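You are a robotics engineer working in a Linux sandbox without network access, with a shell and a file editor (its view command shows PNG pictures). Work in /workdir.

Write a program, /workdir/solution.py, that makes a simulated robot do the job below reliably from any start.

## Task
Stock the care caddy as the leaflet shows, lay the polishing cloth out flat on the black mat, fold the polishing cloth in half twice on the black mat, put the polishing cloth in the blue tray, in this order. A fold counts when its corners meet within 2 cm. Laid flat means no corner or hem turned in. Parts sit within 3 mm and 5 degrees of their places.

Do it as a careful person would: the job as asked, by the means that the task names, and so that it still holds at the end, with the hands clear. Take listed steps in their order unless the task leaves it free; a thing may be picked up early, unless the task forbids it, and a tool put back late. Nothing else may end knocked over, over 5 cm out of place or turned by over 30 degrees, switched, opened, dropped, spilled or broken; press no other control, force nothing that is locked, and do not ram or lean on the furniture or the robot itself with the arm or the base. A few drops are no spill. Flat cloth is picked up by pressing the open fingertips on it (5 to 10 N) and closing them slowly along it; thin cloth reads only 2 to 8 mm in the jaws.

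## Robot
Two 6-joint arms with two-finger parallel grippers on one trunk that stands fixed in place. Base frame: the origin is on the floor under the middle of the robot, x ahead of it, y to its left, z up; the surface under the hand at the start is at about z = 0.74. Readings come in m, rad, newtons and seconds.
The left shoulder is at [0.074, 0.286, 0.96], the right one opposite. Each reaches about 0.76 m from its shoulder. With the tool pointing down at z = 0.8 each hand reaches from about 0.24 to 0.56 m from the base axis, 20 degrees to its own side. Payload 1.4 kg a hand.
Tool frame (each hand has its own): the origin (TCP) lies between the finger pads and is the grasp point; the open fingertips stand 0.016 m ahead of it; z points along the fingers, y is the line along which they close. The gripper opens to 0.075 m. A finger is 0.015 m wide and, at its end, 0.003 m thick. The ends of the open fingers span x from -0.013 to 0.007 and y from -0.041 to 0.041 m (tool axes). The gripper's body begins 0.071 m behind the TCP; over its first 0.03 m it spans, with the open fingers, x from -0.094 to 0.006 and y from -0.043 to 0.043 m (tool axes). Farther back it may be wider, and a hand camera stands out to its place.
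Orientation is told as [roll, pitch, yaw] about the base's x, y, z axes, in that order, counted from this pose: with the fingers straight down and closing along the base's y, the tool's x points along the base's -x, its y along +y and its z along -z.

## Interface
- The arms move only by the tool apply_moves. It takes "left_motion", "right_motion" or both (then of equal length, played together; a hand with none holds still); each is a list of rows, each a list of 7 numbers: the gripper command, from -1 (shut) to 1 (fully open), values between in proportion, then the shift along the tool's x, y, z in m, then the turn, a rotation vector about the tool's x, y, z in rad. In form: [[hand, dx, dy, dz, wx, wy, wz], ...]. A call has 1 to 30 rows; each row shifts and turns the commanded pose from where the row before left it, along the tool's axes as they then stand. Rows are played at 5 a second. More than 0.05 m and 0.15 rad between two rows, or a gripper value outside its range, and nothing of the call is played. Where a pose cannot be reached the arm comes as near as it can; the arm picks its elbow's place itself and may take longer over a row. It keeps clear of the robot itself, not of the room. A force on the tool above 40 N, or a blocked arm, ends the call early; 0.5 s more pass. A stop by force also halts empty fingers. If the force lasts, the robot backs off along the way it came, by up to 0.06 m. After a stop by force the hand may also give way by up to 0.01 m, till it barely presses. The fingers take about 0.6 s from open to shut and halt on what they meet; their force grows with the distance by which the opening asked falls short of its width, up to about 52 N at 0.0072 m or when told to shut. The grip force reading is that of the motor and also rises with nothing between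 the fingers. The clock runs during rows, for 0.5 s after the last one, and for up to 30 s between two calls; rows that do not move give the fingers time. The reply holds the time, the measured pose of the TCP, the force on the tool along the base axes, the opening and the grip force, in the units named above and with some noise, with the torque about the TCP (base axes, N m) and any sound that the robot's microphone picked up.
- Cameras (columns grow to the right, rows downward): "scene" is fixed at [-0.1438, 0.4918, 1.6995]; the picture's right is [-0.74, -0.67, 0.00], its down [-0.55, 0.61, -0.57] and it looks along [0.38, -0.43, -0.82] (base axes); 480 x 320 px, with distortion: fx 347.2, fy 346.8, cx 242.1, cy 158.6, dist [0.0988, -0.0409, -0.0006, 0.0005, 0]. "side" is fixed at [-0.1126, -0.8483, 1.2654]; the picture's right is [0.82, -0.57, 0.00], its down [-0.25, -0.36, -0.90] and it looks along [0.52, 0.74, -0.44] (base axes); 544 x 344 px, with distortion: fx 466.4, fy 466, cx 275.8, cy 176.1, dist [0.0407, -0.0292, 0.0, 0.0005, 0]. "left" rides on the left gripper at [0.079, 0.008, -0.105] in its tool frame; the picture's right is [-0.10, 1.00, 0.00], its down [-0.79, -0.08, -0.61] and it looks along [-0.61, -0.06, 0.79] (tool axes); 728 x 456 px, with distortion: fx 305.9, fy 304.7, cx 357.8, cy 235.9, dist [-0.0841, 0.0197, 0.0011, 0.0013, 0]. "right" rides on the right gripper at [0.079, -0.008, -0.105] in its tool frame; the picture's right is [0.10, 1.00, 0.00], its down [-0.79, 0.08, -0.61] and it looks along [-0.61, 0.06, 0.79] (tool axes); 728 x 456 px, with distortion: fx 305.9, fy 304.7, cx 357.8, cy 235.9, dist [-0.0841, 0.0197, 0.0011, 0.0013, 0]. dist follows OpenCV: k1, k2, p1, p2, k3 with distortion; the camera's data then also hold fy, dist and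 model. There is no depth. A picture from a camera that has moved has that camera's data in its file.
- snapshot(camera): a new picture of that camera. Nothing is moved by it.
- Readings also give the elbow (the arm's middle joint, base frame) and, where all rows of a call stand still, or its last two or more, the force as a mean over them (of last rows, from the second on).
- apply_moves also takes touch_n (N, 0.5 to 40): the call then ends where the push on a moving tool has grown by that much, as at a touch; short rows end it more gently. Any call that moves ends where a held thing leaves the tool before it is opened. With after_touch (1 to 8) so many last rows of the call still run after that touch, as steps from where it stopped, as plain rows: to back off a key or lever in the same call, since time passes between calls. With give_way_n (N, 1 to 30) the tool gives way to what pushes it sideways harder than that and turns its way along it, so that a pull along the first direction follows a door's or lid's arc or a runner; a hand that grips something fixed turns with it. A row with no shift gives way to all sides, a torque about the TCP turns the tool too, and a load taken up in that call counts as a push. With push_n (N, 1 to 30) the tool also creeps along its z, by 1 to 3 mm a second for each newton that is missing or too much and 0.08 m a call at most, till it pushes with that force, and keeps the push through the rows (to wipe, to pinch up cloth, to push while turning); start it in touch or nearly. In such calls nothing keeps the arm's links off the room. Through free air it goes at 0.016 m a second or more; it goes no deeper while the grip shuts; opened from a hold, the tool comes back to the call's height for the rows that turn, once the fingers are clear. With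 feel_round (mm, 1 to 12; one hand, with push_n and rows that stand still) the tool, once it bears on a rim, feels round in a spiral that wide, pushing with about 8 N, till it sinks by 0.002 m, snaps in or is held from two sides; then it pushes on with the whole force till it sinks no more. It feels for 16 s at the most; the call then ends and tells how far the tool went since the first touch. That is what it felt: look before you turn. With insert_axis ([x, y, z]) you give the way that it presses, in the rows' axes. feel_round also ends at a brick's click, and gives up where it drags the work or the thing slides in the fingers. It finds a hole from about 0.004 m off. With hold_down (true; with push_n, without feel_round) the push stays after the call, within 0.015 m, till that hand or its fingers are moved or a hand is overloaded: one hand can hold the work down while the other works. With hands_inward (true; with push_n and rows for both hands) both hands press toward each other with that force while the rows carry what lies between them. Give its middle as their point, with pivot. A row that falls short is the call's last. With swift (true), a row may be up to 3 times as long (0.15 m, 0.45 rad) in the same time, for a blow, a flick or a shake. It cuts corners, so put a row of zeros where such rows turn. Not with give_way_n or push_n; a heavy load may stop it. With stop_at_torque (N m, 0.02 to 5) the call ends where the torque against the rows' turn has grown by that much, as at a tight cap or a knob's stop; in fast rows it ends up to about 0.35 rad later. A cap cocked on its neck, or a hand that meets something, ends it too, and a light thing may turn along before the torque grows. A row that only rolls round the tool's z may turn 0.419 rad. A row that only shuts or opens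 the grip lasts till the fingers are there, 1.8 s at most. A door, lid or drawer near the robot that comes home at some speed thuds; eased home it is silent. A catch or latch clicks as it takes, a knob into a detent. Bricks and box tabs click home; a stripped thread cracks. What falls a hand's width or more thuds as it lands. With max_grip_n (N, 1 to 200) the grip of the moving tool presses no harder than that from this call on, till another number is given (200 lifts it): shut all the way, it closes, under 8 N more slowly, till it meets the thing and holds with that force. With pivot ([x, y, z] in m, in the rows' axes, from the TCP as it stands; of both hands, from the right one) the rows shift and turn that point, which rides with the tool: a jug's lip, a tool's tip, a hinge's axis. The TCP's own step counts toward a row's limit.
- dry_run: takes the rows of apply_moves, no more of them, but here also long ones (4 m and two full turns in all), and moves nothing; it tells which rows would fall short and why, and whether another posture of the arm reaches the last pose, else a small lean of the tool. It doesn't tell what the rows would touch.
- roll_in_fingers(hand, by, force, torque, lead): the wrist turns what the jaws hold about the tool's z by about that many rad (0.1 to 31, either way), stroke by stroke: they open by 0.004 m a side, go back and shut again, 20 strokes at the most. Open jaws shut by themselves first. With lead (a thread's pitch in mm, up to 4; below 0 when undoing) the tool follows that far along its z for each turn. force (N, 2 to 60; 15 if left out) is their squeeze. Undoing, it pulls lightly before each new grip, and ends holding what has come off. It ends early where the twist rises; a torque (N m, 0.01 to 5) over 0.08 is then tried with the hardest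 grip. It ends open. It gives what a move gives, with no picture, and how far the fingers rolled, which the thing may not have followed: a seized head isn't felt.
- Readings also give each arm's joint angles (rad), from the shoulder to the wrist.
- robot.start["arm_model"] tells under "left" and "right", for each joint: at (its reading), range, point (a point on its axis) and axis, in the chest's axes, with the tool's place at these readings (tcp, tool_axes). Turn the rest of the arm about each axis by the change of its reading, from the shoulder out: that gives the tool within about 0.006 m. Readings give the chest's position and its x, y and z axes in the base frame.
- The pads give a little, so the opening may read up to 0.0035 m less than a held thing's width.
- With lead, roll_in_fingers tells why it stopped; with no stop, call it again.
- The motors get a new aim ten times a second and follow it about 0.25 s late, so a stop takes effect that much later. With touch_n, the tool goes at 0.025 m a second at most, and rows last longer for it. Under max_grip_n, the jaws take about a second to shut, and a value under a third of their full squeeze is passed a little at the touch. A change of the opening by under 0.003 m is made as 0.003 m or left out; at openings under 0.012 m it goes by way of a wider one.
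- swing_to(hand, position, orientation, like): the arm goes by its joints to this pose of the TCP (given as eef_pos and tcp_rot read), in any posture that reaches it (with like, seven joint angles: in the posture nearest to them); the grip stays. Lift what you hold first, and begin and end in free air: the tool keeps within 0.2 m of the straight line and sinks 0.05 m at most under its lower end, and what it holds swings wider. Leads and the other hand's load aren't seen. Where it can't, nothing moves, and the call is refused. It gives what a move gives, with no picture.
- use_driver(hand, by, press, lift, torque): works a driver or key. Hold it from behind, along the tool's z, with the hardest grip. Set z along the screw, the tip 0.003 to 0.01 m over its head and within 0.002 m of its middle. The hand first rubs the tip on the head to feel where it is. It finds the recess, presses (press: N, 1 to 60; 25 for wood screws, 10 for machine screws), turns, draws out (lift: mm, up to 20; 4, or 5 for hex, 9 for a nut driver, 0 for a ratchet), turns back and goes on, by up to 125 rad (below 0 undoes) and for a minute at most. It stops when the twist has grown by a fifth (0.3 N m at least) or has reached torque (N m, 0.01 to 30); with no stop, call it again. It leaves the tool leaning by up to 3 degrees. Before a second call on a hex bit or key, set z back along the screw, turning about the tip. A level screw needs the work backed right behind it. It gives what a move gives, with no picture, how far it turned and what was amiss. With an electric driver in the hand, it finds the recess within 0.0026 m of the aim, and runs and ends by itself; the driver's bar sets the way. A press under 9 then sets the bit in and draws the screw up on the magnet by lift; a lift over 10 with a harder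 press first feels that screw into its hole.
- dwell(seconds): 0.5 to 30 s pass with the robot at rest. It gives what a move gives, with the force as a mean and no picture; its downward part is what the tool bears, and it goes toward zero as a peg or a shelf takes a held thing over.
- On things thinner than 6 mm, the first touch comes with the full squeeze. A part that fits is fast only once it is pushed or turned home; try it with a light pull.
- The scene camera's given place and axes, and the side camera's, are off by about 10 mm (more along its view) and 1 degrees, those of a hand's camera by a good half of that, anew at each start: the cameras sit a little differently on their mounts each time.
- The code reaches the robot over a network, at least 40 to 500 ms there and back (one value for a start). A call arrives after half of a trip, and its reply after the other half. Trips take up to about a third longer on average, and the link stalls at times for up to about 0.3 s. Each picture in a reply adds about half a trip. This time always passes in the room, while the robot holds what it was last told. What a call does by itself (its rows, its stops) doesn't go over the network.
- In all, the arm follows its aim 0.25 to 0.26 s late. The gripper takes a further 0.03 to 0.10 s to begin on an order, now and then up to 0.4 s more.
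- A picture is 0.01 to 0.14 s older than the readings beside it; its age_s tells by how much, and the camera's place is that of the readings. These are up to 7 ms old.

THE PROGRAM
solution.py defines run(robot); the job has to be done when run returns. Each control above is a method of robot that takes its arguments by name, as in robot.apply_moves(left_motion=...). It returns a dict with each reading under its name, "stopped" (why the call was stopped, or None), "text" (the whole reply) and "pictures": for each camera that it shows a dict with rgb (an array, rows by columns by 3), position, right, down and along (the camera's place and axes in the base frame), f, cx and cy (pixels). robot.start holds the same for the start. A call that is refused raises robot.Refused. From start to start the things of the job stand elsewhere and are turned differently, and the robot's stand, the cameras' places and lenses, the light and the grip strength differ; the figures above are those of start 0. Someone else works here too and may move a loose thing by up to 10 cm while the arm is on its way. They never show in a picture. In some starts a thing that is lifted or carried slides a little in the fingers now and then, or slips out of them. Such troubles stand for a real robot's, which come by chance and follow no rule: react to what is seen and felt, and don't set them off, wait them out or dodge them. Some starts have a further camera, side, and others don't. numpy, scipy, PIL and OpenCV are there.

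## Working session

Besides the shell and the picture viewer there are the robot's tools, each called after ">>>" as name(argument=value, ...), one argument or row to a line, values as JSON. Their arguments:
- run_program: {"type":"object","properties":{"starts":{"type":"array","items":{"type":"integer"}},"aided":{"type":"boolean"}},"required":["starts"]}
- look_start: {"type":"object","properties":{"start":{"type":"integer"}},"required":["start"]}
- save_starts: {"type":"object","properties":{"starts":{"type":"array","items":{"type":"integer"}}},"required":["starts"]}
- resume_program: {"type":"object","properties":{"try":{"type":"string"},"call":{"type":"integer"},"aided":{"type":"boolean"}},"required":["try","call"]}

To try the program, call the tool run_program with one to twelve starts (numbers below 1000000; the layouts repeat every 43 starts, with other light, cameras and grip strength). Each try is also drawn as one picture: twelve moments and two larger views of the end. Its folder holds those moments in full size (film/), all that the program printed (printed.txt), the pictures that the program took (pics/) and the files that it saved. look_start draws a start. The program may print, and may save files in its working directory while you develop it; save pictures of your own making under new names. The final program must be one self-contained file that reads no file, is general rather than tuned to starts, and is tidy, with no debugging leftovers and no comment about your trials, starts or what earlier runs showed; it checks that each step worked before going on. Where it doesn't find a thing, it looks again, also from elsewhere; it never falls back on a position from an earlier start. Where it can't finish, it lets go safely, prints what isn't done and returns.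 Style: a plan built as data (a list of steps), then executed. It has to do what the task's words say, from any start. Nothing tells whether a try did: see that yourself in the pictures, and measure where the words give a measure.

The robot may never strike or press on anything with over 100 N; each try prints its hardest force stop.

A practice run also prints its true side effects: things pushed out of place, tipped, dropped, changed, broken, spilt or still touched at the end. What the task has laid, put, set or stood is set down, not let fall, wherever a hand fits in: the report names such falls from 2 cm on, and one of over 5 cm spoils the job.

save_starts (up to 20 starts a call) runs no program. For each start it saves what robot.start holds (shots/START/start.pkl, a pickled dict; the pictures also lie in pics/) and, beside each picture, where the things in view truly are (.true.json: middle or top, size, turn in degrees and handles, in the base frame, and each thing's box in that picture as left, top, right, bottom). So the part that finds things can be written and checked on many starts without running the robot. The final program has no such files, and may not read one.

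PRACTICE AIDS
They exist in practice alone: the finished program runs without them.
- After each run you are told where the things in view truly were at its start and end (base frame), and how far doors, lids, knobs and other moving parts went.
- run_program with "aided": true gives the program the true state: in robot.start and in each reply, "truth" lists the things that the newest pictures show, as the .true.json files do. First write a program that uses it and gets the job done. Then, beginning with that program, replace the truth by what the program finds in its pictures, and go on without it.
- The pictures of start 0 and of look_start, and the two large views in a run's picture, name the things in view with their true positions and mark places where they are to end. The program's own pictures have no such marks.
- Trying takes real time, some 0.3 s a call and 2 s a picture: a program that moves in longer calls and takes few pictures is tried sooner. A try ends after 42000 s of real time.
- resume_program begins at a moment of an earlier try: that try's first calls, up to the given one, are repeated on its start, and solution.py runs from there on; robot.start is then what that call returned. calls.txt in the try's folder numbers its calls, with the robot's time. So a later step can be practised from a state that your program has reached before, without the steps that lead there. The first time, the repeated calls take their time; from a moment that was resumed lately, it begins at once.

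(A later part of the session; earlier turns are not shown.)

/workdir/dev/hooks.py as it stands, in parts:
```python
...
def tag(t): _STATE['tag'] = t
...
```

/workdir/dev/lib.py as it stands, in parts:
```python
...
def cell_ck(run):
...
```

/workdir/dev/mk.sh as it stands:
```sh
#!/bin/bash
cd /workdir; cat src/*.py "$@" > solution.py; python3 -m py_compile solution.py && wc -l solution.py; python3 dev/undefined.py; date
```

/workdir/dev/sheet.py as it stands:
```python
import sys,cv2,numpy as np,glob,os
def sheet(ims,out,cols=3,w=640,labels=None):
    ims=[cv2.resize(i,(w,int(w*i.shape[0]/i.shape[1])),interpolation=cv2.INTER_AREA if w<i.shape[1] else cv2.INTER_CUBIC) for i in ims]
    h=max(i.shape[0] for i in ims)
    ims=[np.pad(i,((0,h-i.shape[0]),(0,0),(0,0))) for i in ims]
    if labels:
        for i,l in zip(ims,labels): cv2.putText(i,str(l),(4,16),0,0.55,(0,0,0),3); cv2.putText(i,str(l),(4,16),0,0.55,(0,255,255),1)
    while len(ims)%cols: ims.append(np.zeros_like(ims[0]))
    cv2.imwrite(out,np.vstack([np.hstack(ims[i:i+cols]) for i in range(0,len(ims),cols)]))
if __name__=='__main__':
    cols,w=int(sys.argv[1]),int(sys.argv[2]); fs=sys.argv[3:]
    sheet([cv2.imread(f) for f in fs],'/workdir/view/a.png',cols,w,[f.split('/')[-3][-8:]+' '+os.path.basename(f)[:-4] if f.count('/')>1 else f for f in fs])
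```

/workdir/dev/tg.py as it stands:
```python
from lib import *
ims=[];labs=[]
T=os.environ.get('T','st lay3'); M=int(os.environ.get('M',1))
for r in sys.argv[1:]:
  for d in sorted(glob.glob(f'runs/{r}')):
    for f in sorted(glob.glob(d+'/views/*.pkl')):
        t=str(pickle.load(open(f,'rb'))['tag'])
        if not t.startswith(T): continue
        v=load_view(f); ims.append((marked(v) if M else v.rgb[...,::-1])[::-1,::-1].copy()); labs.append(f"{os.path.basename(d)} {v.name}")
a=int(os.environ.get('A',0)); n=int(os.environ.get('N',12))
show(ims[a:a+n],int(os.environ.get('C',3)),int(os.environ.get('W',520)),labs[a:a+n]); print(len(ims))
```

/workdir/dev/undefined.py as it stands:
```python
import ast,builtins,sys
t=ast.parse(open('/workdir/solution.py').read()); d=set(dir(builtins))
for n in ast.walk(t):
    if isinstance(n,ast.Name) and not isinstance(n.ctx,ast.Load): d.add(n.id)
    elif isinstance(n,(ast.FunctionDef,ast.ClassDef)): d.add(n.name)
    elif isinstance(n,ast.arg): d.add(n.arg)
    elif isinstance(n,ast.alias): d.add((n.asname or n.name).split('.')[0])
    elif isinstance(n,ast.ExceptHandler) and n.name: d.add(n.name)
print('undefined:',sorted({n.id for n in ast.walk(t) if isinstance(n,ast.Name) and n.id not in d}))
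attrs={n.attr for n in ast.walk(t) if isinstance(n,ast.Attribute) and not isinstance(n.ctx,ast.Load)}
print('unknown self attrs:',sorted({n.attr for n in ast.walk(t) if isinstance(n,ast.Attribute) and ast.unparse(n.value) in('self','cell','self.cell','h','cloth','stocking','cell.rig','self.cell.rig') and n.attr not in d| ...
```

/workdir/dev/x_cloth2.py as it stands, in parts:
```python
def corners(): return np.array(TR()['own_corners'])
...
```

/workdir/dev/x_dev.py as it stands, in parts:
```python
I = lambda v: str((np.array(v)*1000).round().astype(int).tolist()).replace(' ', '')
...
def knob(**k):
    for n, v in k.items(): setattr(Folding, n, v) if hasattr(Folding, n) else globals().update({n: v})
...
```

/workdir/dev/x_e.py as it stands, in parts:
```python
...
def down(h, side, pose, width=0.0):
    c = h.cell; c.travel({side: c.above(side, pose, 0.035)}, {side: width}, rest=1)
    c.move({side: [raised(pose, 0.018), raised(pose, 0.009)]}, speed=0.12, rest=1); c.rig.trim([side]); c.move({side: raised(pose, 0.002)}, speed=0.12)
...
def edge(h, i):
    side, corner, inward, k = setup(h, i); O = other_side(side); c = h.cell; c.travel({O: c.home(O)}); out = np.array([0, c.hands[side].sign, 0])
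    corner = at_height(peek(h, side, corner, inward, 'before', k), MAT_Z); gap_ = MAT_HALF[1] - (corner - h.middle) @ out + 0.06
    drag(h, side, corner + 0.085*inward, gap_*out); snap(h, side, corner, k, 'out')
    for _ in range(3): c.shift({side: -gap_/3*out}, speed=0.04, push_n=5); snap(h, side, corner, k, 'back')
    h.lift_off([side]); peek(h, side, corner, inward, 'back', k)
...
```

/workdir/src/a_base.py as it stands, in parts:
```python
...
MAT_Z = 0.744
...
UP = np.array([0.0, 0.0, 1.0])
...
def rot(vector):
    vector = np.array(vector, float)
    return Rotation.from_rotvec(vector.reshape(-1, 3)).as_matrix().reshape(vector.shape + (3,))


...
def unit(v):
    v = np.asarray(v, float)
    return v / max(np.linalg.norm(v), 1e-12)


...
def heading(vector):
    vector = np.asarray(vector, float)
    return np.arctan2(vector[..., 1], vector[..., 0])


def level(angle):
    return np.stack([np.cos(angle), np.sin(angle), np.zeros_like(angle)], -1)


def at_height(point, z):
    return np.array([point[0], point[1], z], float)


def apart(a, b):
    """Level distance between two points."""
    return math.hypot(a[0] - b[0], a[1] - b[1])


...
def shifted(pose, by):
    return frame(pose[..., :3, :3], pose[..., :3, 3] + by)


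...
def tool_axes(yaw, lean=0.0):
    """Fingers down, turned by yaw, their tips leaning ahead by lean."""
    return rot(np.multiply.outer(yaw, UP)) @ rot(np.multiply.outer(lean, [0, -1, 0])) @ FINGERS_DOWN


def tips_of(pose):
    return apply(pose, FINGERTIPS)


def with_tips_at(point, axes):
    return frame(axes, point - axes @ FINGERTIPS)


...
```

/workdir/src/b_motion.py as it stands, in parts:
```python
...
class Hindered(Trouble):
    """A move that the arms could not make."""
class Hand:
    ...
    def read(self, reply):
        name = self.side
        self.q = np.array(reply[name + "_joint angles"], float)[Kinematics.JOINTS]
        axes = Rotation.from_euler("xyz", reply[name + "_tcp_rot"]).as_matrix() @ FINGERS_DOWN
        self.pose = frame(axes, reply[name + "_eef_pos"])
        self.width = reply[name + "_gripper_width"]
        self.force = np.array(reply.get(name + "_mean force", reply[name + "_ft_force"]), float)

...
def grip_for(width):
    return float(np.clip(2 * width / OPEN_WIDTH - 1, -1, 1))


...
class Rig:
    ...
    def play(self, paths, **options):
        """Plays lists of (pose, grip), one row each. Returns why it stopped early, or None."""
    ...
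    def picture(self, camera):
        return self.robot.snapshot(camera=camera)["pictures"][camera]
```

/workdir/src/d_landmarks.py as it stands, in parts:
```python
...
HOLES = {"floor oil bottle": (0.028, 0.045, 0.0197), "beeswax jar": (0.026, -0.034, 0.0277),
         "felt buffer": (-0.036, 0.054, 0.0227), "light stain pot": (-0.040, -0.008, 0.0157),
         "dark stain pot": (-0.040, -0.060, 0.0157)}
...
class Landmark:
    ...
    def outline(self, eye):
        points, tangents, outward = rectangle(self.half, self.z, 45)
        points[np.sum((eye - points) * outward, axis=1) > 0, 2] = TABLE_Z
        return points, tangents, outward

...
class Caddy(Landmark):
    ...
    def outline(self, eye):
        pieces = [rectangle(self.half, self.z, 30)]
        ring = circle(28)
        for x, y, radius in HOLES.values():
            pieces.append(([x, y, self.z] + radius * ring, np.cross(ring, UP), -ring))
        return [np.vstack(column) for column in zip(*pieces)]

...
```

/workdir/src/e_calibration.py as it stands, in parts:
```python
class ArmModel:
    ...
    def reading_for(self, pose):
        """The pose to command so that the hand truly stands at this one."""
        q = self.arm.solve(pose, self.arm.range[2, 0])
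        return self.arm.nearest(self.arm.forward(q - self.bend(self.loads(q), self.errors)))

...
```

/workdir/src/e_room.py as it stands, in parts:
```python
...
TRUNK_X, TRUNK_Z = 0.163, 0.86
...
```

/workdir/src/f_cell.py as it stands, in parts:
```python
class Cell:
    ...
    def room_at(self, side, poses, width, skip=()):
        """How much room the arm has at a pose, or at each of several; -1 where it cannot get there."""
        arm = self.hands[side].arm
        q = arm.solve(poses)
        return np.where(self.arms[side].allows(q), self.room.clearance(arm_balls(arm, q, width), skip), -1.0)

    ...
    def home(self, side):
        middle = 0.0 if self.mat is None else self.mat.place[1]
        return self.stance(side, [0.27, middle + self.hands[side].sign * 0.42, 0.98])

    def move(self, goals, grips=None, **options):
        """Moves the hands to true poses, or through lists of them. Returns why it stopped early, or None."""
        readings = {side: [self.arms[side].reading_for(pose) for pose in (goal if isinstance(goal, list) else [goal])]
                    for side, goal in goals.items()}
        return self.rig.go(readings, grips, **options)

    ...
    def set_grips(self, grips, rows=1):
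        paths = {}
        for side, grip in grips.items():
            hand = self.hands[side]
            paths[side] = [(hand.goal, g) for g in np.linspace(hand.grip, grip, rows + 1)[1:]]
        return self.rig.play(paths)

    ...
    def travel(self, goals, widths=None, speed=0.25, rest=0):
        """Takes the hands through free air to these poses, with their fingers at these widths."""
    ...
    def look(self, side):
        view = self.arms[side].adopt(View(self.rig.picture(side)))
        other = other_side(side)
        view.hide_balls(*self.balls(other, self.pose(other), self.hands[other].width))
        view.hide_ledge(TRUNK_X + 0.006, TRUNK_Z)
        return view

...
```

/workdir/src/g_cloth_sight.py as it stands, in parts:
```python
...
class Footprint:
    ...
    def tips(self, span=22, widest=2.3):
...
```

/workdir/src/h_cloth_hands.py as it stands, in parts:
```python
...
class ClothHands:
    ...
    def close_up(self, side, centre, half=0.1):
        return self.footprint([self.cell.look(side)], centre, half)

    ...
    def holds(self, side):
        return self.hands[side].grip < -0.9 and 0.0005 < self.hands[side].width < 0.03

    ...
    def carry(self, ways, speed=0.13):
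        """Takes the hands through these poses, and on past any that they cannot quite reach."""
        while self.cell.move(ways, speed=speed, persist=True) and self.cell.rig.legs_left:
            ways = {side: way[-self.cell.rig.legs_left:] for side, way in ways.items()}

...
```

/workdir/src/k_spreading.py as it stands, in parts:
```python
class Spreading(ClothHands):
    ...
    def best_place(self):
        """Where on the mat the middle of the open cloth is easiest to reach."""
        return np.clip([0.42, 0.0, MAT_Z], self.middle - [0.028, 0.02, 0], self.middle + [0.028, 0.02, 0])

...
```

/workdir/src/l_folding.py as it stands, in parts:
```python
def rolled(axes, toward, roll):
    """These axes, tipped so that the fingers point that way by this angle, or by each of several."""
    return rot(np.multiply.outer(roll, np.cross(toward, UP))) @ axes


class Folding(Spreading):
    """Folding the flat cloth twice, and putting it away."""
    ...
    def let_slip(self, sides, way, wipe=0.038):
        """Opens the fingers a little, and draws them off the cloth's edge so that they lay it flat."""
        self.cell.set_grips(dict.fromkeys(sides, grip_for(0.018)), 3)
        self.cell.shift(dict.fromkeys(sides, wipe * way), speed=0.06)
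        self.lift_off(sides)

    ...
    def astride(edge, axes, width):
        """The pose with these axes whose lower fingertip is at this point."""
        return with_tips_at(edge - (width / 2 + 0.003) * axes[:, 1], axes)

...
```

```bash
cd /workdir && cp dev/x_tw.py dev/x_tw_old.py && cat > dev/x_tw.py <<'E'
class Paging:
    INSET, DEEP, GAPE, ARCH, TWIST, NOSE, SHORT, LOW = 0.027, 0.022, 0.04, 0.75, 0.0, 0.0, 0.0, 0.017

    def fold_ends(self):
        """The right and the left end of the first fold."""
        right, left = at_height(self.quad.corners[0], MAT_Z), at_height(self.quad.corners[3], MAT_Z)
        along = unit(left - right)
        depth, aside = (self.seen.outline - right).dot(np.column_stack([np.cross(along, UP), along])).T
        sides = aside[np.abs(depth - 0.03) < 0.015]
        return [right + np.median(sides[sign * (sides - 0.14) > 0]) * along for sign in (-1, 1)]

    def scoop_poses(self, corner, along, axes):
        """Poses over and before the fold's left end, and those in which the lower finger slides under it while the upper one comes down."""
        ahead, slant = np.cross(along, UP), -axes[:, 1] * [1, 1, 0]
        held = corner - self.INSET * along + self.DEEP * ahead - 0.003 * UP
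        before = corner - 0.014 * ahead - 0.003 * along
        points = [(before + 0.045 * UP, self.GAPE), (before, self.GAPE)] + [(held - width * slant, width) for width in np.linspace(self.GAPE, 0, 7)]
        return [(self.astride(point, axes, width), width) for point, width in points]

    def scoop_axes(self, corner, along):
        cell, yaw = self.cell, heading(along) - math.pi / 2
        for turn, roll in sorted(itertools.product((60, 68, 76, 84), (56, 50, 44)), key=lambda angles: angles[0] - 2 * angles[1]):
            toward = yaw - math.radians(turn)
            axes = rolled(tool_axes(toward + math.pi / 2), level(toward), math.radians(roll))
            poses = np.array([pose for pose, _ in self.scoop_poses(corner, along, axes)[:3]])
            if cell.room_at("left", poses, self.GAPE).min() > 0.003 and (poses @ [0.085, 0, -0.115, 1])[:, 0].min() > TRUNK_X + 0.06:
                say('   scoop', turn, roll)
                return axes
        raise Hindered("the hands cannot get at the cloth there")

    def page_way(self, right, left, axes):
        """Poses that turn the left half over like a page; the last one is beyond its edge."""
        cell, along = self.cell, unit(left - right)
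        ahead = np.cross(along, UP)
        hinge, radius = (left + right) / 2 + self.DEEP * ahead, apart(left, right) / 2 - self.INSET
        way, turns = [], []
        for angle in np.radians([20, 40, 60, 80, 100, 120, 140, 160, 180]):
            share = angle / math.pi
            point = hinge + (radius * math.cos(angle) + share * self.SHORT) * along + (self.ARCH * radius * math.sin(angle) + self.LOW * share) * UP
            rolls = np.arange(min(angle + 0.2, 1.4), -0.1, -0.05)
            poses = with_tips_at(point, rot(-self.TWIST * share * UP) @ rot(-self.NOSE * math.sin(angle) * along) @ rot(np.outer(rolls, ahead)) @ axes)
            fitting = (cell.room_at("left", poses, 0.02) > 0.003) & (cell.room_at("left", shifted(poses, -0.036 * share ** 2 * along), 0.02) > 0.003)
            if not fitting.any():
                raise Hindered("the hands cannot get at the cloth there")
            way.append(poses[np.argmax(fitting)])
            turns.append(round(math.degrees(rolls[np.argmax(fitting)])))
        say('   turns', turns)
        return way

    def sight_end(self, corner, along):
        """The fold's left end, from a close picture."""
        cloth, ahead = self.close_up("left", corner - 0.03 * along + 0.03 * np.cross(along, UP), 0.09), np.cross(along, UP)
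        depth, aside = (cloth.outline[cloth.free] - corner).dot(np.column_stack([ahead, along])).T
        fold, hem = (np.abs(aside + 0.03) < 0.012) & (np.abs(depth) < 0.025), (np.abs(depth - 0.025) < 0.012) & (np.abs(aside) < 0.025)
        if min(fold.sum(), hem.sum()) < 8:
            say('   end unseen', fold.sum(), hem.sum())
            return corner
        say('   end', I(np.median(depth[fold])), I(np.median(aside[hem])))
        return corner + np.median(depth[fold]) * ahead + np.median(aside[hem]) * along

    def take_end(self, corner, along, axes):
        cell = self.cell
        cell.travel({"left": self.scoop_poses(corner, along, axes)[0][0], "right": cell.home("right")}, {"left": self.GAPE}, rest=1)
        tag('st over')
        (over, _), (before, _), *closing = self.scoop_poses(self.sight_end(corner, along), along, axes)
        tag('do')
        cell.move({"left": [over, before]}, speed=0.12, rest=1)
        say('   before', I(cell.tips('left') - tips_of(before)), self.hands['left'].force.round(1))
        cell.move({"left": closing[0][0]}, speed=0.06, rest=1)
        say('   in', I(cell.tips('left') - tips_of(closing[0][0])), self.hands['left'].force.round(1))
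        cell.rig.play({"left": [(cell.arms["left"].reading_for(pose), grip_for(width)) for pose, width in closing]})
        cell.set_grips({"left": -1.0})
        say('   shut', I(cell.tips('left') - tips_of(closing[-1][0])), self.hands['left'].force.round(1), 'w', I(10 * self.hands['left'].width))
        if not self.holds("left"):
            cell.move({"left": over}, {"left": grip_for(self.GAPE)})
            raise Hindered("the cloth's edge did not come between the fingers")

    def fold_again(self, passes=()):
        right, left = self.fold_ends()
        along = unit(left - right)
        _STATE['flip'] = corners(), right, left
        say('   ends', I(right[:2]), I(left[:2]))
        axes = self.scoop_axes(left, along)
        way = self.page_way(right, left, axes)
        self.take_end(left, along, axes)
        see(self, 'shut', False)
        first = 0
        for knobs in passes:
            self.carry({"left": way[first:]}, 0.12)
            see(self, 'placed')
            knob(**knobs)
            self.carry({"left": way[-2:1:-1]}, 0.16)
            way, first = self.page_way(right, left, axes), 3
        self.carry({"left": way[first:]}, 0.12)
        see(self, 'placed')
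        self.let_slip(["left"], -along, 0.036)
        say('   wiped')

for _n, _v in vars(Paging).items():
    if not _n.startswith('__'): setattr(Folding, _n, _v)
Folding.NEAREST = 0.365
def flip_errors(over=True):
    k0, right, left = _STATE['flip']; k = corners(); along = unit(left - right); B = np.array([np.cross(along, UP), along, UP])
    o = np.argsort(k0 @ along); top, low = [sorted(p, key=lambda i: k0[i, 2]) for p in (o[2:], o[:2])]
    want = k0 - 2 * np.outer((k0 - (left + right) / 2) @ along, along) * over
    return f"top(lower ply, upper ply) {I((k - want)[top] @ B.T)} bottom {I((k - k0)[low] @ B.T)}"
def see(h, name, over=True):
    t = _STATE.get('tag'); tag('st ' + name); h.cell.look('left'); tag(t); k0, right, left = _STATE['flip']
    say('   PAGE', name, flip_errors(over), 'tips', I(h.cell.tips('left') - (right if over else left)), 'F', h.hands['left'].force.round(1), f"arch {h.ARCH} twist {h.TWIST} nose {h.NOSE}")
_state0 = state
def state(h, t):
    if t[0] == 'G' and 'flip' in _STATE: say('   PAGE done', flip_errors()); del _STATE['flip']
    _state0(h, t)
E
cat > dev/t_q.py <<'E'
from lib import *
_STATE={}; state=None
def say(*a): print(*a,end=' ')
exec(open('dev/x_tw.py').read())
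for r in '164_start254 151_start17 151_start7 151_start22 151_start2 151_start20 151_start18 151_start11 164_start240 151_start1 151_start15 151_start13 168_start248'.split():
    c=cell_ck(r); h=Folding(c); m=c.mat.place
    for n in HOLES: c.room.things.pop(n,None)
    for xf in (0.35,0.365):
        print(f'{r:13s} {m[:2].round(2)} {xf}',end='')
        y0=h.best_place()[1]; R,L=np.array([xf,y0-0.142,MAT_Z]),np.array([xf,y0+0.142,MAT_Z])
        try: h.page_way(R,L,h.scoop_axes(L,level(math.pi/2)))
        except Hindered as e: print(e,end='')
        print()
E
./py dev/t_q.py
```

```text
164_start254  [ 0.34 -0.12] 0.35   scoop 68 56    turns [31, 51, 71, 66, 54, 46, 40, 34, 32] 
164_start254  [ 0.34 -0.12] 0.365   scoop 60 56    turns [31, 51, 71, 66, 57, 49, 40, 34, 32] 
151_start17   [ 0.37 -0.07] 0.35   scoop 68 56    turns [31, 51, 71, 74, 66, 57, 49, 46, 43] 
151_start17   [ 0.37 -0.07] 0.365   scoop 60 56    turns [31, 51, 71, 77, 69, 57, 52, 46, 43] 
151_start7    [0.35 0.04] 0.35   scoop 68 56    turns [31, 51, 71, 80, 80, 72, 66, 60, 57] 
151_start7    [0.35 0.04] 0.365   scoop 60 56    turns [31, 51, 71, 80, 80, 74, 66, 60, 60] 
151_start22   [0.36 0.08] 0.35   scoop 76 56    turns [31, 51, 71, 80, 80, 74, 69, 66, 63] 
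151_start22   [0.36 0.08] 0.365   scoop 60 50    turns [31, 51, 71, 80, 80, 74, 69, 66, 63] 
151_start2    [0.35 0.13] 0.35   scoop 68 56    turns [31, 51, 71, 80, 80, 80, 80, 80, 80] 
151_start2    [0.35 0.13] 0.365   scoop 60 56    turns [31, 51, 71, 80, 80, 80, 80, 80, 80] 
151_start20   [ 0.4  -0.07] 0.35   scoop 68 56    turns [31, 51, 71, 74, 66, 57, 52, 46, 43] 
151_start20   [ 0.4  -0.07] 0.365   scoop 60 56    turns [31, 51, 71, 77, 69, 60, 52, 49, 46] 
151_start18   [ 0.41 -0.02] 0.35   scoop 60 44    turns [31, 51, 71, 72, 63, 57, 52, 46, 43] 
151_start18   [ 0.41 -0.02] 0.365   scoop 60 44    turns [31, 51, 71, 69, 63, 54, 49, 43, 40] 
151_start11   [0.41 0.08] 0.35   scoop 68 56    turns [31, 51, 71, 80, 80, 80, 74, 72, 69] 
151_start11   [0.41 0.08] 0.365   scoop 60 56    turns [31, 51, 71, 80, 80, 80, 77, 72, 69] 
164_start240  [ 0.46 -0.07] 0.35   scoop 68 56    turns [31, 51, 71, 74, 66, 57, 49, 46, 43] 
164_start240  [ 0.46 -0.07] 0.365   scoop 60 56    turns [31, 51, 71, 77, 69, 57, 52, 46, 43] 
151_start1    [ 0.46 -0.02] 0.35   scoop 68 56    turns [31, 51, 71, 80, 74, 69, 60, 54, 54] 
151_start1    [ 0.46 -0.02] 0.365   scoop 60 56    turns [31, 51, 71, 80, 77, 69, 63, 57, 54] 
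151_start15   [0.45 0.02] 0.35   scoop 68 56    turns [31, 51, 71, 80, 74, 69, 60, 57, 54] 
151_start15   [0.45 0.02] 0.365   scoop 60 56    turns [31, 51, 71, 80, 77, 72, 63, 57, 57] 
151_start13   [ 0.5  -0.02] 0.35   scoop 68 50    turns [31, 51, 71, 77, 69, 63, 54, 49, 49] 
151_start13   [ 0.5  -0.02] 0.365   scoop 60 50    turns [31, 51, 71, 80, 72, 63, 54, 52, 49] 
168_start248  [0.36 0.02] 0.35   scoop 68 56    turns [31, 51, 71, 80, 74, 69, 60, 57, 54] 
168_start248  [0.36 0.02] 0.365   scoop 60 56    turns [31, 51, 71, 80, 77, 72, 63, 57, 57] 
```

```bash
cd /workdir && echo "174 168_start248 111 look();knob(WATCH=[]);h.fold_once();look('F');h.fold_again([dict(ARCH=0.95,NOSE=0.15),dict(ARCH=0.75,NOSE=0.0,TWIST=0.17)]);look('G')" >> dev/resume.txt && dev/mk.sh dev/hooks.py dev/x_dev.py dev/x_w.py dev/x_tw.py
```

```text
3223 solution.py
undefined: []
unknown self attrs: ['__dict__', 'mem']
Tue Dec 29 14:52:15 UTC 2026
```

>>> resume_program(
  try="168_start248",
  call=111,
  aided=true,
)

```text
start 248: the program ran to its end; ended at 240 s after 47 calls; force stops 0; side effects: none; picture: runs/174_start248/film.png
truly, at the start (base frame, m): floor oil bottle middle [0.376, -0.426, 0.79], turned -166.0 degrees; beeswax jar middle [0.276, -0.441, 0.76], turned 175.0 degrees; felt buffer middle [0.195, -0.436, 0.764], turned -21.0 degrees; light stain pot middle [0.315, -0.267, 0.763], turned 128.0 degrees; dark stain pot middle [0.219, -0.336, 0.763], turned 97.0 degrees; polishing cloth middle [0.537, 0.375, 0.76], its own corners [[0.484, 0.345, 0.741], [0.537, 0.248, 0.741], [0.473, 0.335, 0.766], [0.591, 0.465, 0.741]], 22% lying open; black mat top [0.353, 0.03, 0.744], turned -90.0 degrees; tray top [0.315, 0.39, 0.744], turned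 -88.0 degrees; care caddy middle [0.423, -0.295, 0.753], turned -90.0 degrees; leaflet middle [0.662, -0.139, 0.873], turned -91.0 degrees; blue tray middle [0.315, 0.39, 0.75], turned -88.0 degrees
truly, at the end (base frame, m): floor oil bottle middle [0.376, -0.426, 0.79], turned -166.0 degrees; beeswax jar middle [0.276, -0.441, 0.76], turned 175.0 degrees; felt buffer middle [0.195, -0.436, 0.764], turned -21.0 degrees; light stain pot middle [0.315, -0.267, 0.763], turned 128.0 degrees; dark stain pot middle [0.219, -0.336, 0.763], turned 97.0 degrees; polishing cloth middle [0.414, -0.059, 0.75], its own corners [[0.426, -0.034, 0.752], [0.492, -0.118, 0.745], [0.492, -0.122, 0.752], [0.482, -0.123, 0.758]], 26% lying open; black mat top [0.353, 0.03, 0.744], turned -90.0 degrees; tray top [0.315, 0.39, 0.744], turned -88.0 degrees; care caddy middle [0.423, -0.295, 0.753], turned -90.0 degrees; blue tray middle [0.315, 0.39, 0.75], turned -88.0 degrees; leaflet middle [0.662, -0.139, 0.873], turned -91.0 degrees
```

```bash
cd /workdir; cut -c1-250 runs/174_*/log.txt; tail -22 runs/174_*/calls.log | cut -c1-110; T='' N=12 C=4 W=470 ./py dev/tg.py '174_*' | tail -2
```

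```text
[114 t164.4 r10] STATE Sr open 0.99 area 0.0793 sides [280,283,279,282] fill 0.965 dent 7 yaw -1 off [-3,-1] miss [3,1,0,4] blunt [4,2,2,4] true [0,8,-2,-13] z [1,6,3,10]
[128 t178.6 r88] HEM l W 38 F 8.7 w 2.1 in [12,19] tails [-142,108] slid [0,0] tilt 3
[128 t178.6 r88] HEM r W 38 F 13.3 w 2.2 in [21,14] tails [-128,122] slid [0,0] tilt -2
[137 t193.5 r185] STATE Fr open 0.51 area 0.0431 sides [146,286,149,294] fill 0.972 dent 2 yaw 0 box [151,294] mat 1 MEET {21:8,30:8} z [1,1,8,8] xy [[50,160],[68,-123],[67,-128],[53,156]]
[137 t193.5 r185]    ends [352,-144] [348,149]
[137 t193.5 r185]    scoop 76 56
[137 t193.5 r185]    turns [31, 51, 71, 77, 69, 63, 57, 52, 49]
[139 t198.1 r194]    end 5 -2
[140 t199.7 r198]    before [-1,0,1] [-0.7 -0.5 -0.3]
[141 t201.1 r205]    in [-4,-1,4] [ 0.2 -1.4  1.5]
[143 t204.3 r231]    shut [3,-2,7] [-0.9  0.3  2.4] w 25
[144 t204.3 r233]    PAGE shut top(lower ply, upper ply) [[-1,-1,0],[-1,-1,-1]] bottom [[-1,-1,0],[0,0,0]] tips [31,-33,6] F [-0.9  0.3  2.4] arch 0.75 twist 0.0 nose 0.0
[146 t210.3 r280]    PAGE placed top(lower ply, upper ply) [[-42,126,10],[-40,92,46]] bottom [[0,0,1],[1,2,1]] tips [22,29,17] F [ 0.5 -1.8  0.3] arch 0.75 twist 0.0 nose 0.0
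[147 t213.2 r303]    turns [31, 51, 71, 80, 72, 66, 60, 54, 49]
[149 t216.5 r330]    PAGE placed top(lower ply, upper ply) [[-48,124,14],[-16,48,45]] bottom [[0,0,1],[0,2,1]] tips [22,25,17] F [ 0.7 -0.6  1.2] arch 0.95 twist 0.0 nose 0.15
[150 t219.6 r353]    turns [31, 51, 71, 80, 72, 63, 57, 52, 49]
[152 t222.7 r381]    PAGE placed top(lower ply, upper ply) [[-45,126,11],[-40,86,41]] bottom [[0,2,1],[1,4,1]] tips [20,28,19] F [-1.4  0.7  0.6] arch 0.75 twist 0.17 nose 0.0
[155 t235.9 r464]    wiped
[158 t239.8 r477]    PAGE done top(lower ply, upper ply) [[-51,121,7],[1,27,6]] bottom [[0,2,0],[1,3,0]]
[158 t239.8 r477] STATE Gr open 0.26 area 0.0212 sides [151,133,149,147] fill 0.940 dent 2 yaw 2 box [155,146] mat 1 at [[-47,65,8],[19,-19,1],[19,-23,8],[9,-24,14]] MAX 110 xy 110
[158 t239.8 r477] END
127 178.6 gather l tips [389,118,5] aim [-4,4,-13] F [-0.2,0.2,7.4] w 2.1 tilt 8 | r tips [394,-125,4] aim [-9
129 179.7 go l tips [389,120,23] aim [-4,2,-31] F [-1.1,-0.1,-0.8] w 2.1 tilt -1 | r tips [392,-128,22] aim [-
130 186.3 go l tips [382,126,26] aim [15,-5,9] F [0.6,-1.0,0.7] w 2.1 tilt 439 | r tips [382,-124,23] aim [22,
131 187.1 go l tips [367,125,17] aim [5,7,-1] F [-0.5,-0.7,0.5] w 2.1 tilt 397 | r tips [367,-124,13] aim [5,-
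132 188.5 set_grips l tips [363,129,14] aim [-6,5,-8] F [-0.1,-0.1,0.3] w 18.1 tilt 382 | r tips [361,-129,9] 
133 189.9 go l tips [325,130,12] aim [31,3,-6] F [1.4,-0.3,0.0] w 18.1 tilt 377 | r tips [327,-129,12] aim [31
134 190.9 go l tips [314,132,71] aim [10,-2,-59] F [0.3,1.1,-1.5] w 18.1 tilt 380 | r tips [316,-131,70] aim [
135 193.5 go l tips [304,228,321] aim [12,-88,-247] F [0.0,0.3,0.8] w 75.0 tilt 207 | r tips [302,-187,319] ai
138 198.1 go l tips [334,132,63] aim [-34,90,267] F [0.5,0.3,0.5] w 40.0 tilt -820 | r tips [268,-397,234] aim
140 199.7 go l tips [342,131,20] aim [-7,2,41] F [-0.7,-0.5,-0.3] w 40.0 tilt -821 | r tips [268,-397,234] aim
141 201.1 go l tips [369,128,20] aim [-23,2,-3] F [0.2,-1.4,1.5] w 40.0 tilt -828 | r tips [268,-397,234] aim 
142 203.6 take_end l tips [379,116,6] aim [-5,12,8] F [-0.7,0.0,2.8] w 2.5 tilt -832 | r tips [268,-397,234] a
143 204.3 set_grips l tips [379,116,6] aim [0,1,-9] F [-0.9,0.3,2.4] w 2.5 tilt -832 | r tips [268,-397,234] a
145 210.3 go l tips [373,-115,17] aim [-5,231,-28] F [0.5,-1.8,0.3] w 2.5 tilt -129 | r tips [268,-397,234] ai
147 213.2 go l tips [372,59,84] aim [5,-165,-79] F [0.8,-1.2,0.0] w 2.5 tilt 249 | r tips [268,-397,233] aim [
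148 216.5 go l tips [374,-119,17] aim [-8,175,72] F [0.7,-0.6,1.2] w 2.5 tilt -128 | r tips [268,-397,233] aim
150 219.6 go l tips [371,57,103] aim [7,-163,-97] F [0.9,-1.5,-0.7] w 2.5 tilt 236 | r tips [268,-397,233] aim
151 222.7 go l tips [372,-116,19] aim [-8,170,89] F [-1.4,0.7,0.6] w 2.5 tilt -122 | r tips [268,-397,233] aim
153 233.6 set_grips l tips [372,-115,16] aim [0,2,-7] F [-0.3,0.3,0.3] w 18.4 tilt -123 | r tips [267,-397,233
154 234.8 go l tips [374,-156,24] aim [-4,43,-14] F [-0.7,1.1,0.8] w 18.4 tilt -143 | r tips [268,-397,233] ai
155 235.9 go l tips [366,-148,76] aim [5,-5,-60] F [1.8,-3.2,-0.2] w 18.4 tilt -204 | r tips [267,-397,233] ai
156 239.8 go l tips [302,228,317] aim [78,-370,-233] F [0.6,-0.4,0.2] w 74.5 tilt 197 | r tips [301,-189,317] 
15
```

View /workdir/view/a.png

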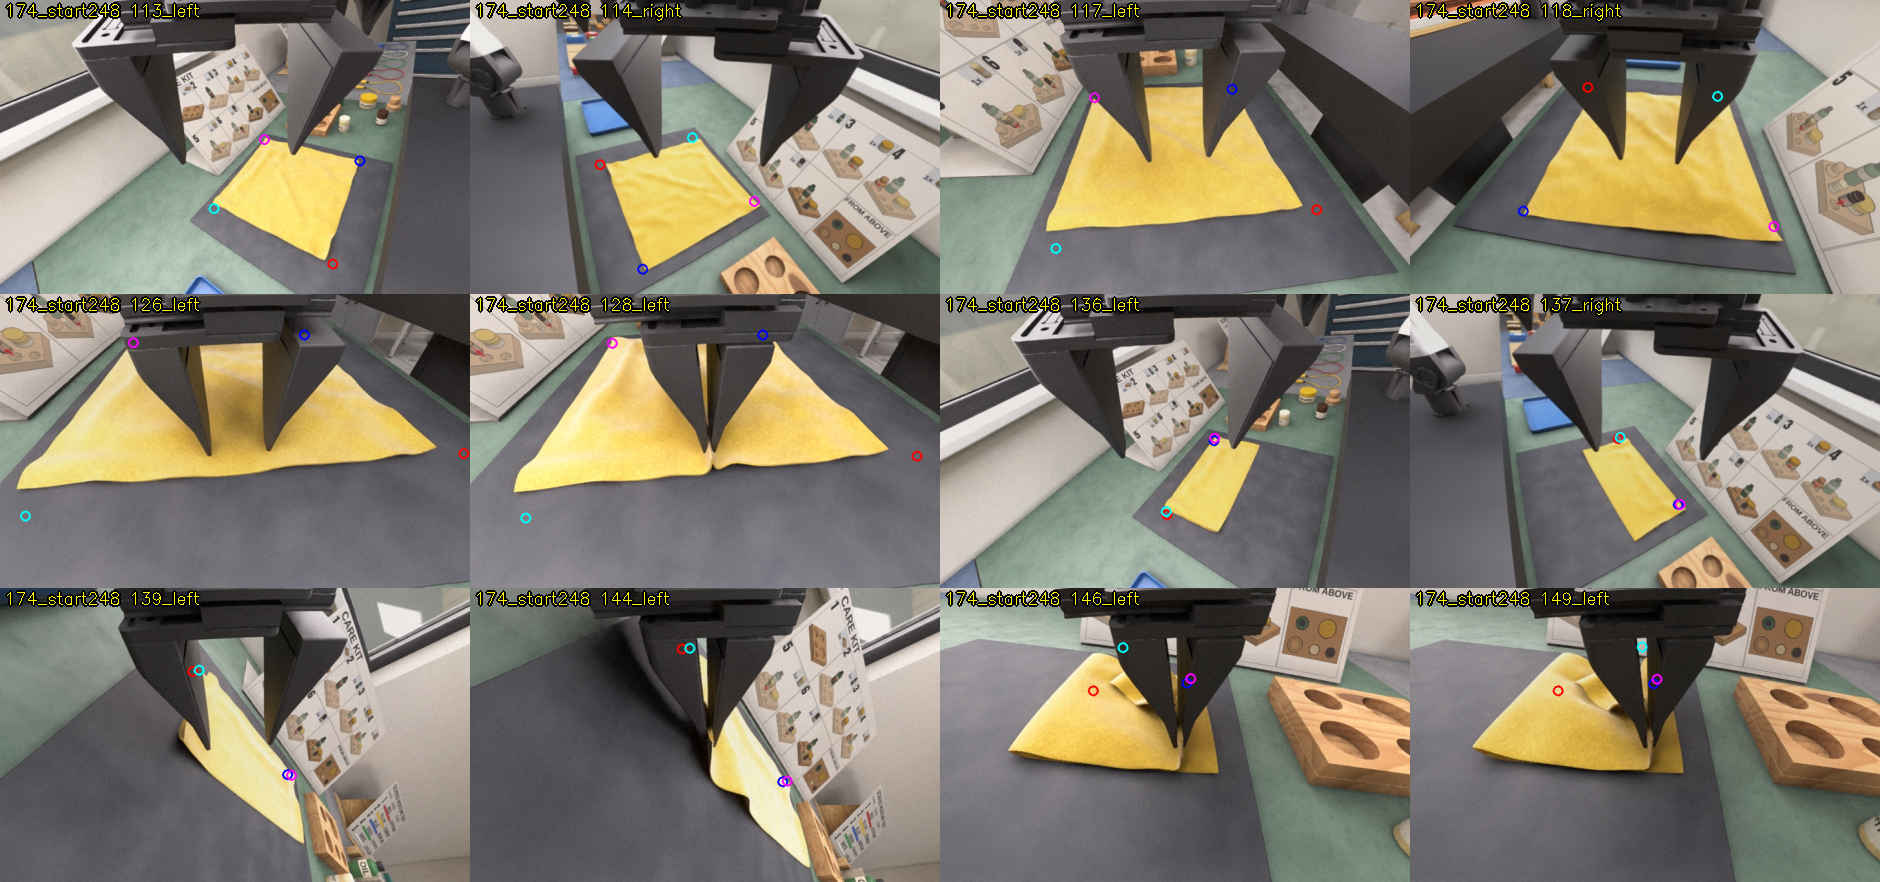

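View /workdir/runs/174_start248/film.png

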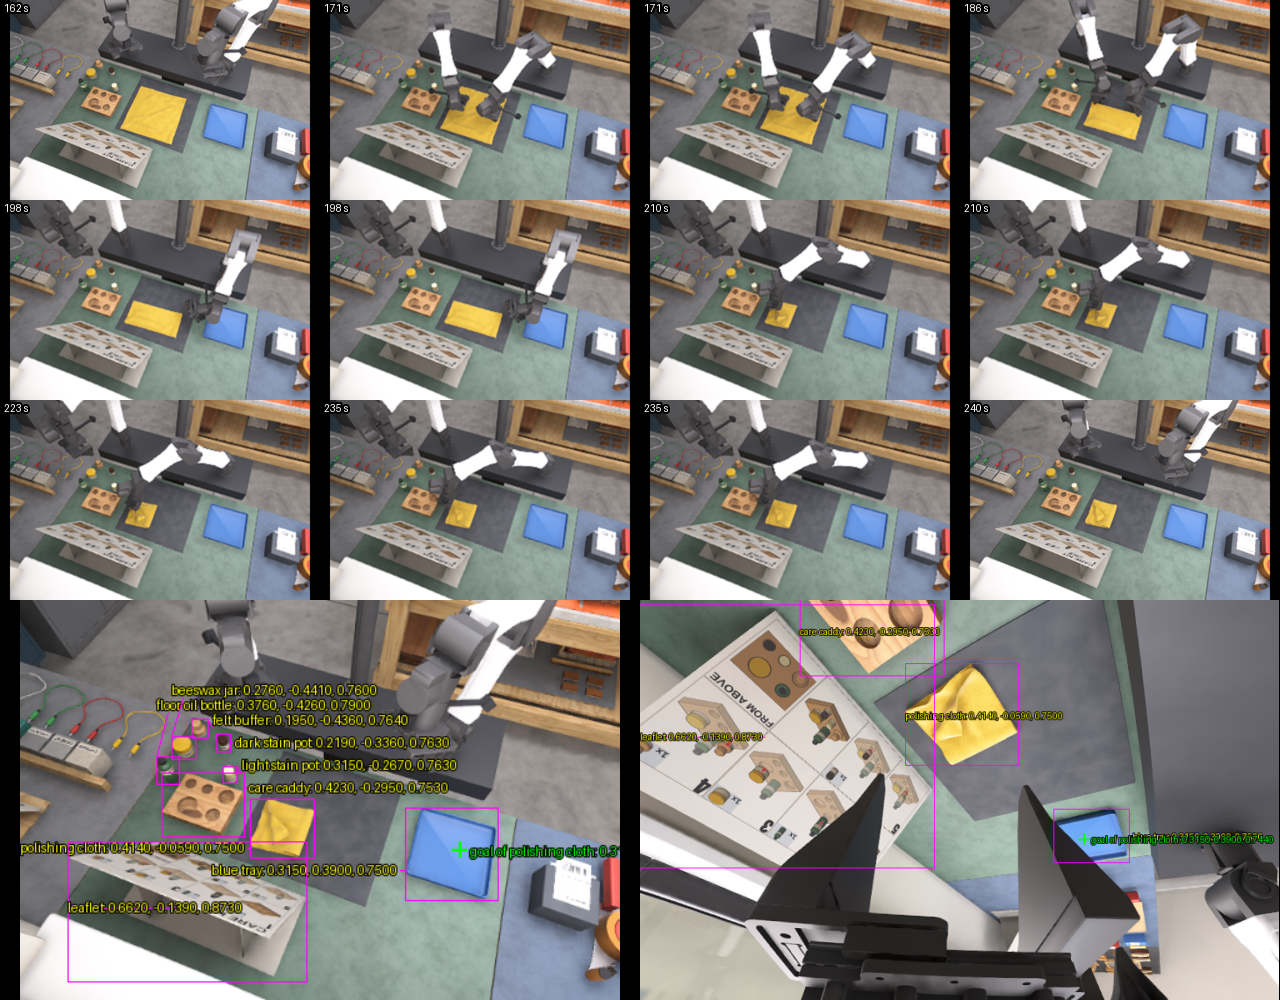

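```bash
cd /workdir && cat > dev/t_q.py <<'E'
from lib import *
for r in '164_start254 151_start17 151_start7 151_start22 151_start2 151_start18 151_start1 151_start13 168_start248'.split():
    c=cell_ck(r); h=Folding(c); m=c.mat.place
    for n in HOLES: c.room.things.pop(n,None)
    o=f'{r:13s} {m[:2].round(2)}'
    for y0 in (h.best_place()[1], min(m[1]+0.03,0.1)):
      for x in (0.39,0.435):
        o+=f' || y {y0:.2f} x {x:.2f}'
        for phi in (15,25,35,45):
            ls=np.radians(np.arange(-30,66,2)); ax=rolled(tool_axes(0,math.radians(phi)),level(-math.pi/2),ls)
            ok=np.all([c.room_at('left',with_tips_at(np.array([x,y0-0.124+dy,MAT_Z+0.015]),ax),0.02)>0.003 for dy in (0,-0.03)],axis=0)
            ok0=[c.room_at('left',with_tips_at(np.array([x,y0+0.124,MAT_Z+0.012]),rolled(tool_axes(0,math.radians(phi)),level(-math.pi/2),math.radians(l))),0.03)>0.003 for l in (56,50,44,38)]
            o+=f' {math.degrees(ls[np.argmax(ok)]) if ok.any() else 99:3.0f}/{(56,50,44,38)[np.argmax(ok0)] if any(ok0) else 0}'
    print(o)
E
./py dev/t_q.py
```

```text
164_start254  [ 0.34 -0.12] || y -0.10 x 0.39  30/56  24/56  18/56  14/50 || y -0.10 x 0.43  38/56  30/56  24/56  20/56 || y -0.09 x 0.39  28/56  20/56  16/56  12/50 || y -0.09 x 0.43  36/56  28/56  22/56  16/56
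151_start17   [ 0.37 -0.07] || y -0.05 x 0.39  18/56  12/56   6/56   0/50 || y -0.05 x 0.43  26/56  18/56  12/56   6/56 || y -0.04 x 0.39  16/56  10/56   4/56  -2/50 || y -0.04 x 0.43  24/56  16/56  10/56   2/56
151_start7    [0.35 0.04] || y 0.02 x 0.39   4/56  -4/56 -10/56 -16/50 || y 0.02 x 0.43  12/56   4/56  -4/56 -12/56 || y 0.07 x 0.39  -8/56 -14/56 -22/50 -30/50 || y 0.07 x 0.43   0/56  -8/56 -16/56 -26/56
151_start22   [0.36 0.08] || y 0.06 x 0.39  -6/56 -14/56 -22/50 -30/50 || y 0.06 x 0.43   2/56  -8/56 -16/50 -24/50 || y 0.10 x 0.39 -16/44 -24/44 -30/44 -30/38 || y 0.10 x 0.43  -8/56 -16/50 -26/44 -30/38
151_start2    [0.35 0.13] || y 0.11 x 0.39 -18/56 -26/56 -30/56 -30/56 || y 0.11 x 0.43 -10/56 -20/56 -30/56 -30/56 || y 0.10 x 0.39 -16/56 -24/56 -30/56 -30/56 || y 0.10 x 0.43  -8/56 -16/56 -26/56 -30/56
151_start18   [ 0.41 -0.02] || y -0.00 x 0.39   8/50   0/50  -6/44 -12/44 || y -0.00 x 0.43  16/50   6/50   0/44  -8/44 || y 0.01 x 0.39   4/50  -2/50  -8/44 -16/38 || y 0.01 x 0.43  12/50   4/50  -2/44 -10/44
151_start1    [ 0.46 -0.02] || y -0.00 x 0.39   8/56   0/56  -6/56 -12/50 || y -0.00 x 0.43  16/56   8/56   0/56  -8/56 || y 0.01 x 0.39   6/56  -2/56  -8/50 -14/50 || y 0.01 x 0.43  14/56   6/56  -2/50 -10/50
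151_start13   [ 0.5  -0.02] || y 0.00 x 0.39   8/50   0/50  -6/50 -12/50 || y 0.00 x 0.43  16/56   6/56   0/50  -8/50 || y 0.01 x 0.39   4/50  -2/50  -8/44 -16/44 || y 0.01 x 0.43  12/50   4/50  -4/44 -10/44
168_start248  [0.36 0.02] || y 0.00 x 0.39   6/56   0/56  -6/56 -14/50 || y 0.00 x 0.43  14/56   6/56  -2/56  -8/56 || y 0.05 x 0.39  -4/56 -12/56 -18/56 -26/56 || y 0.05 x 0.43   4/56  -6/56 -14/56 -22/56
```

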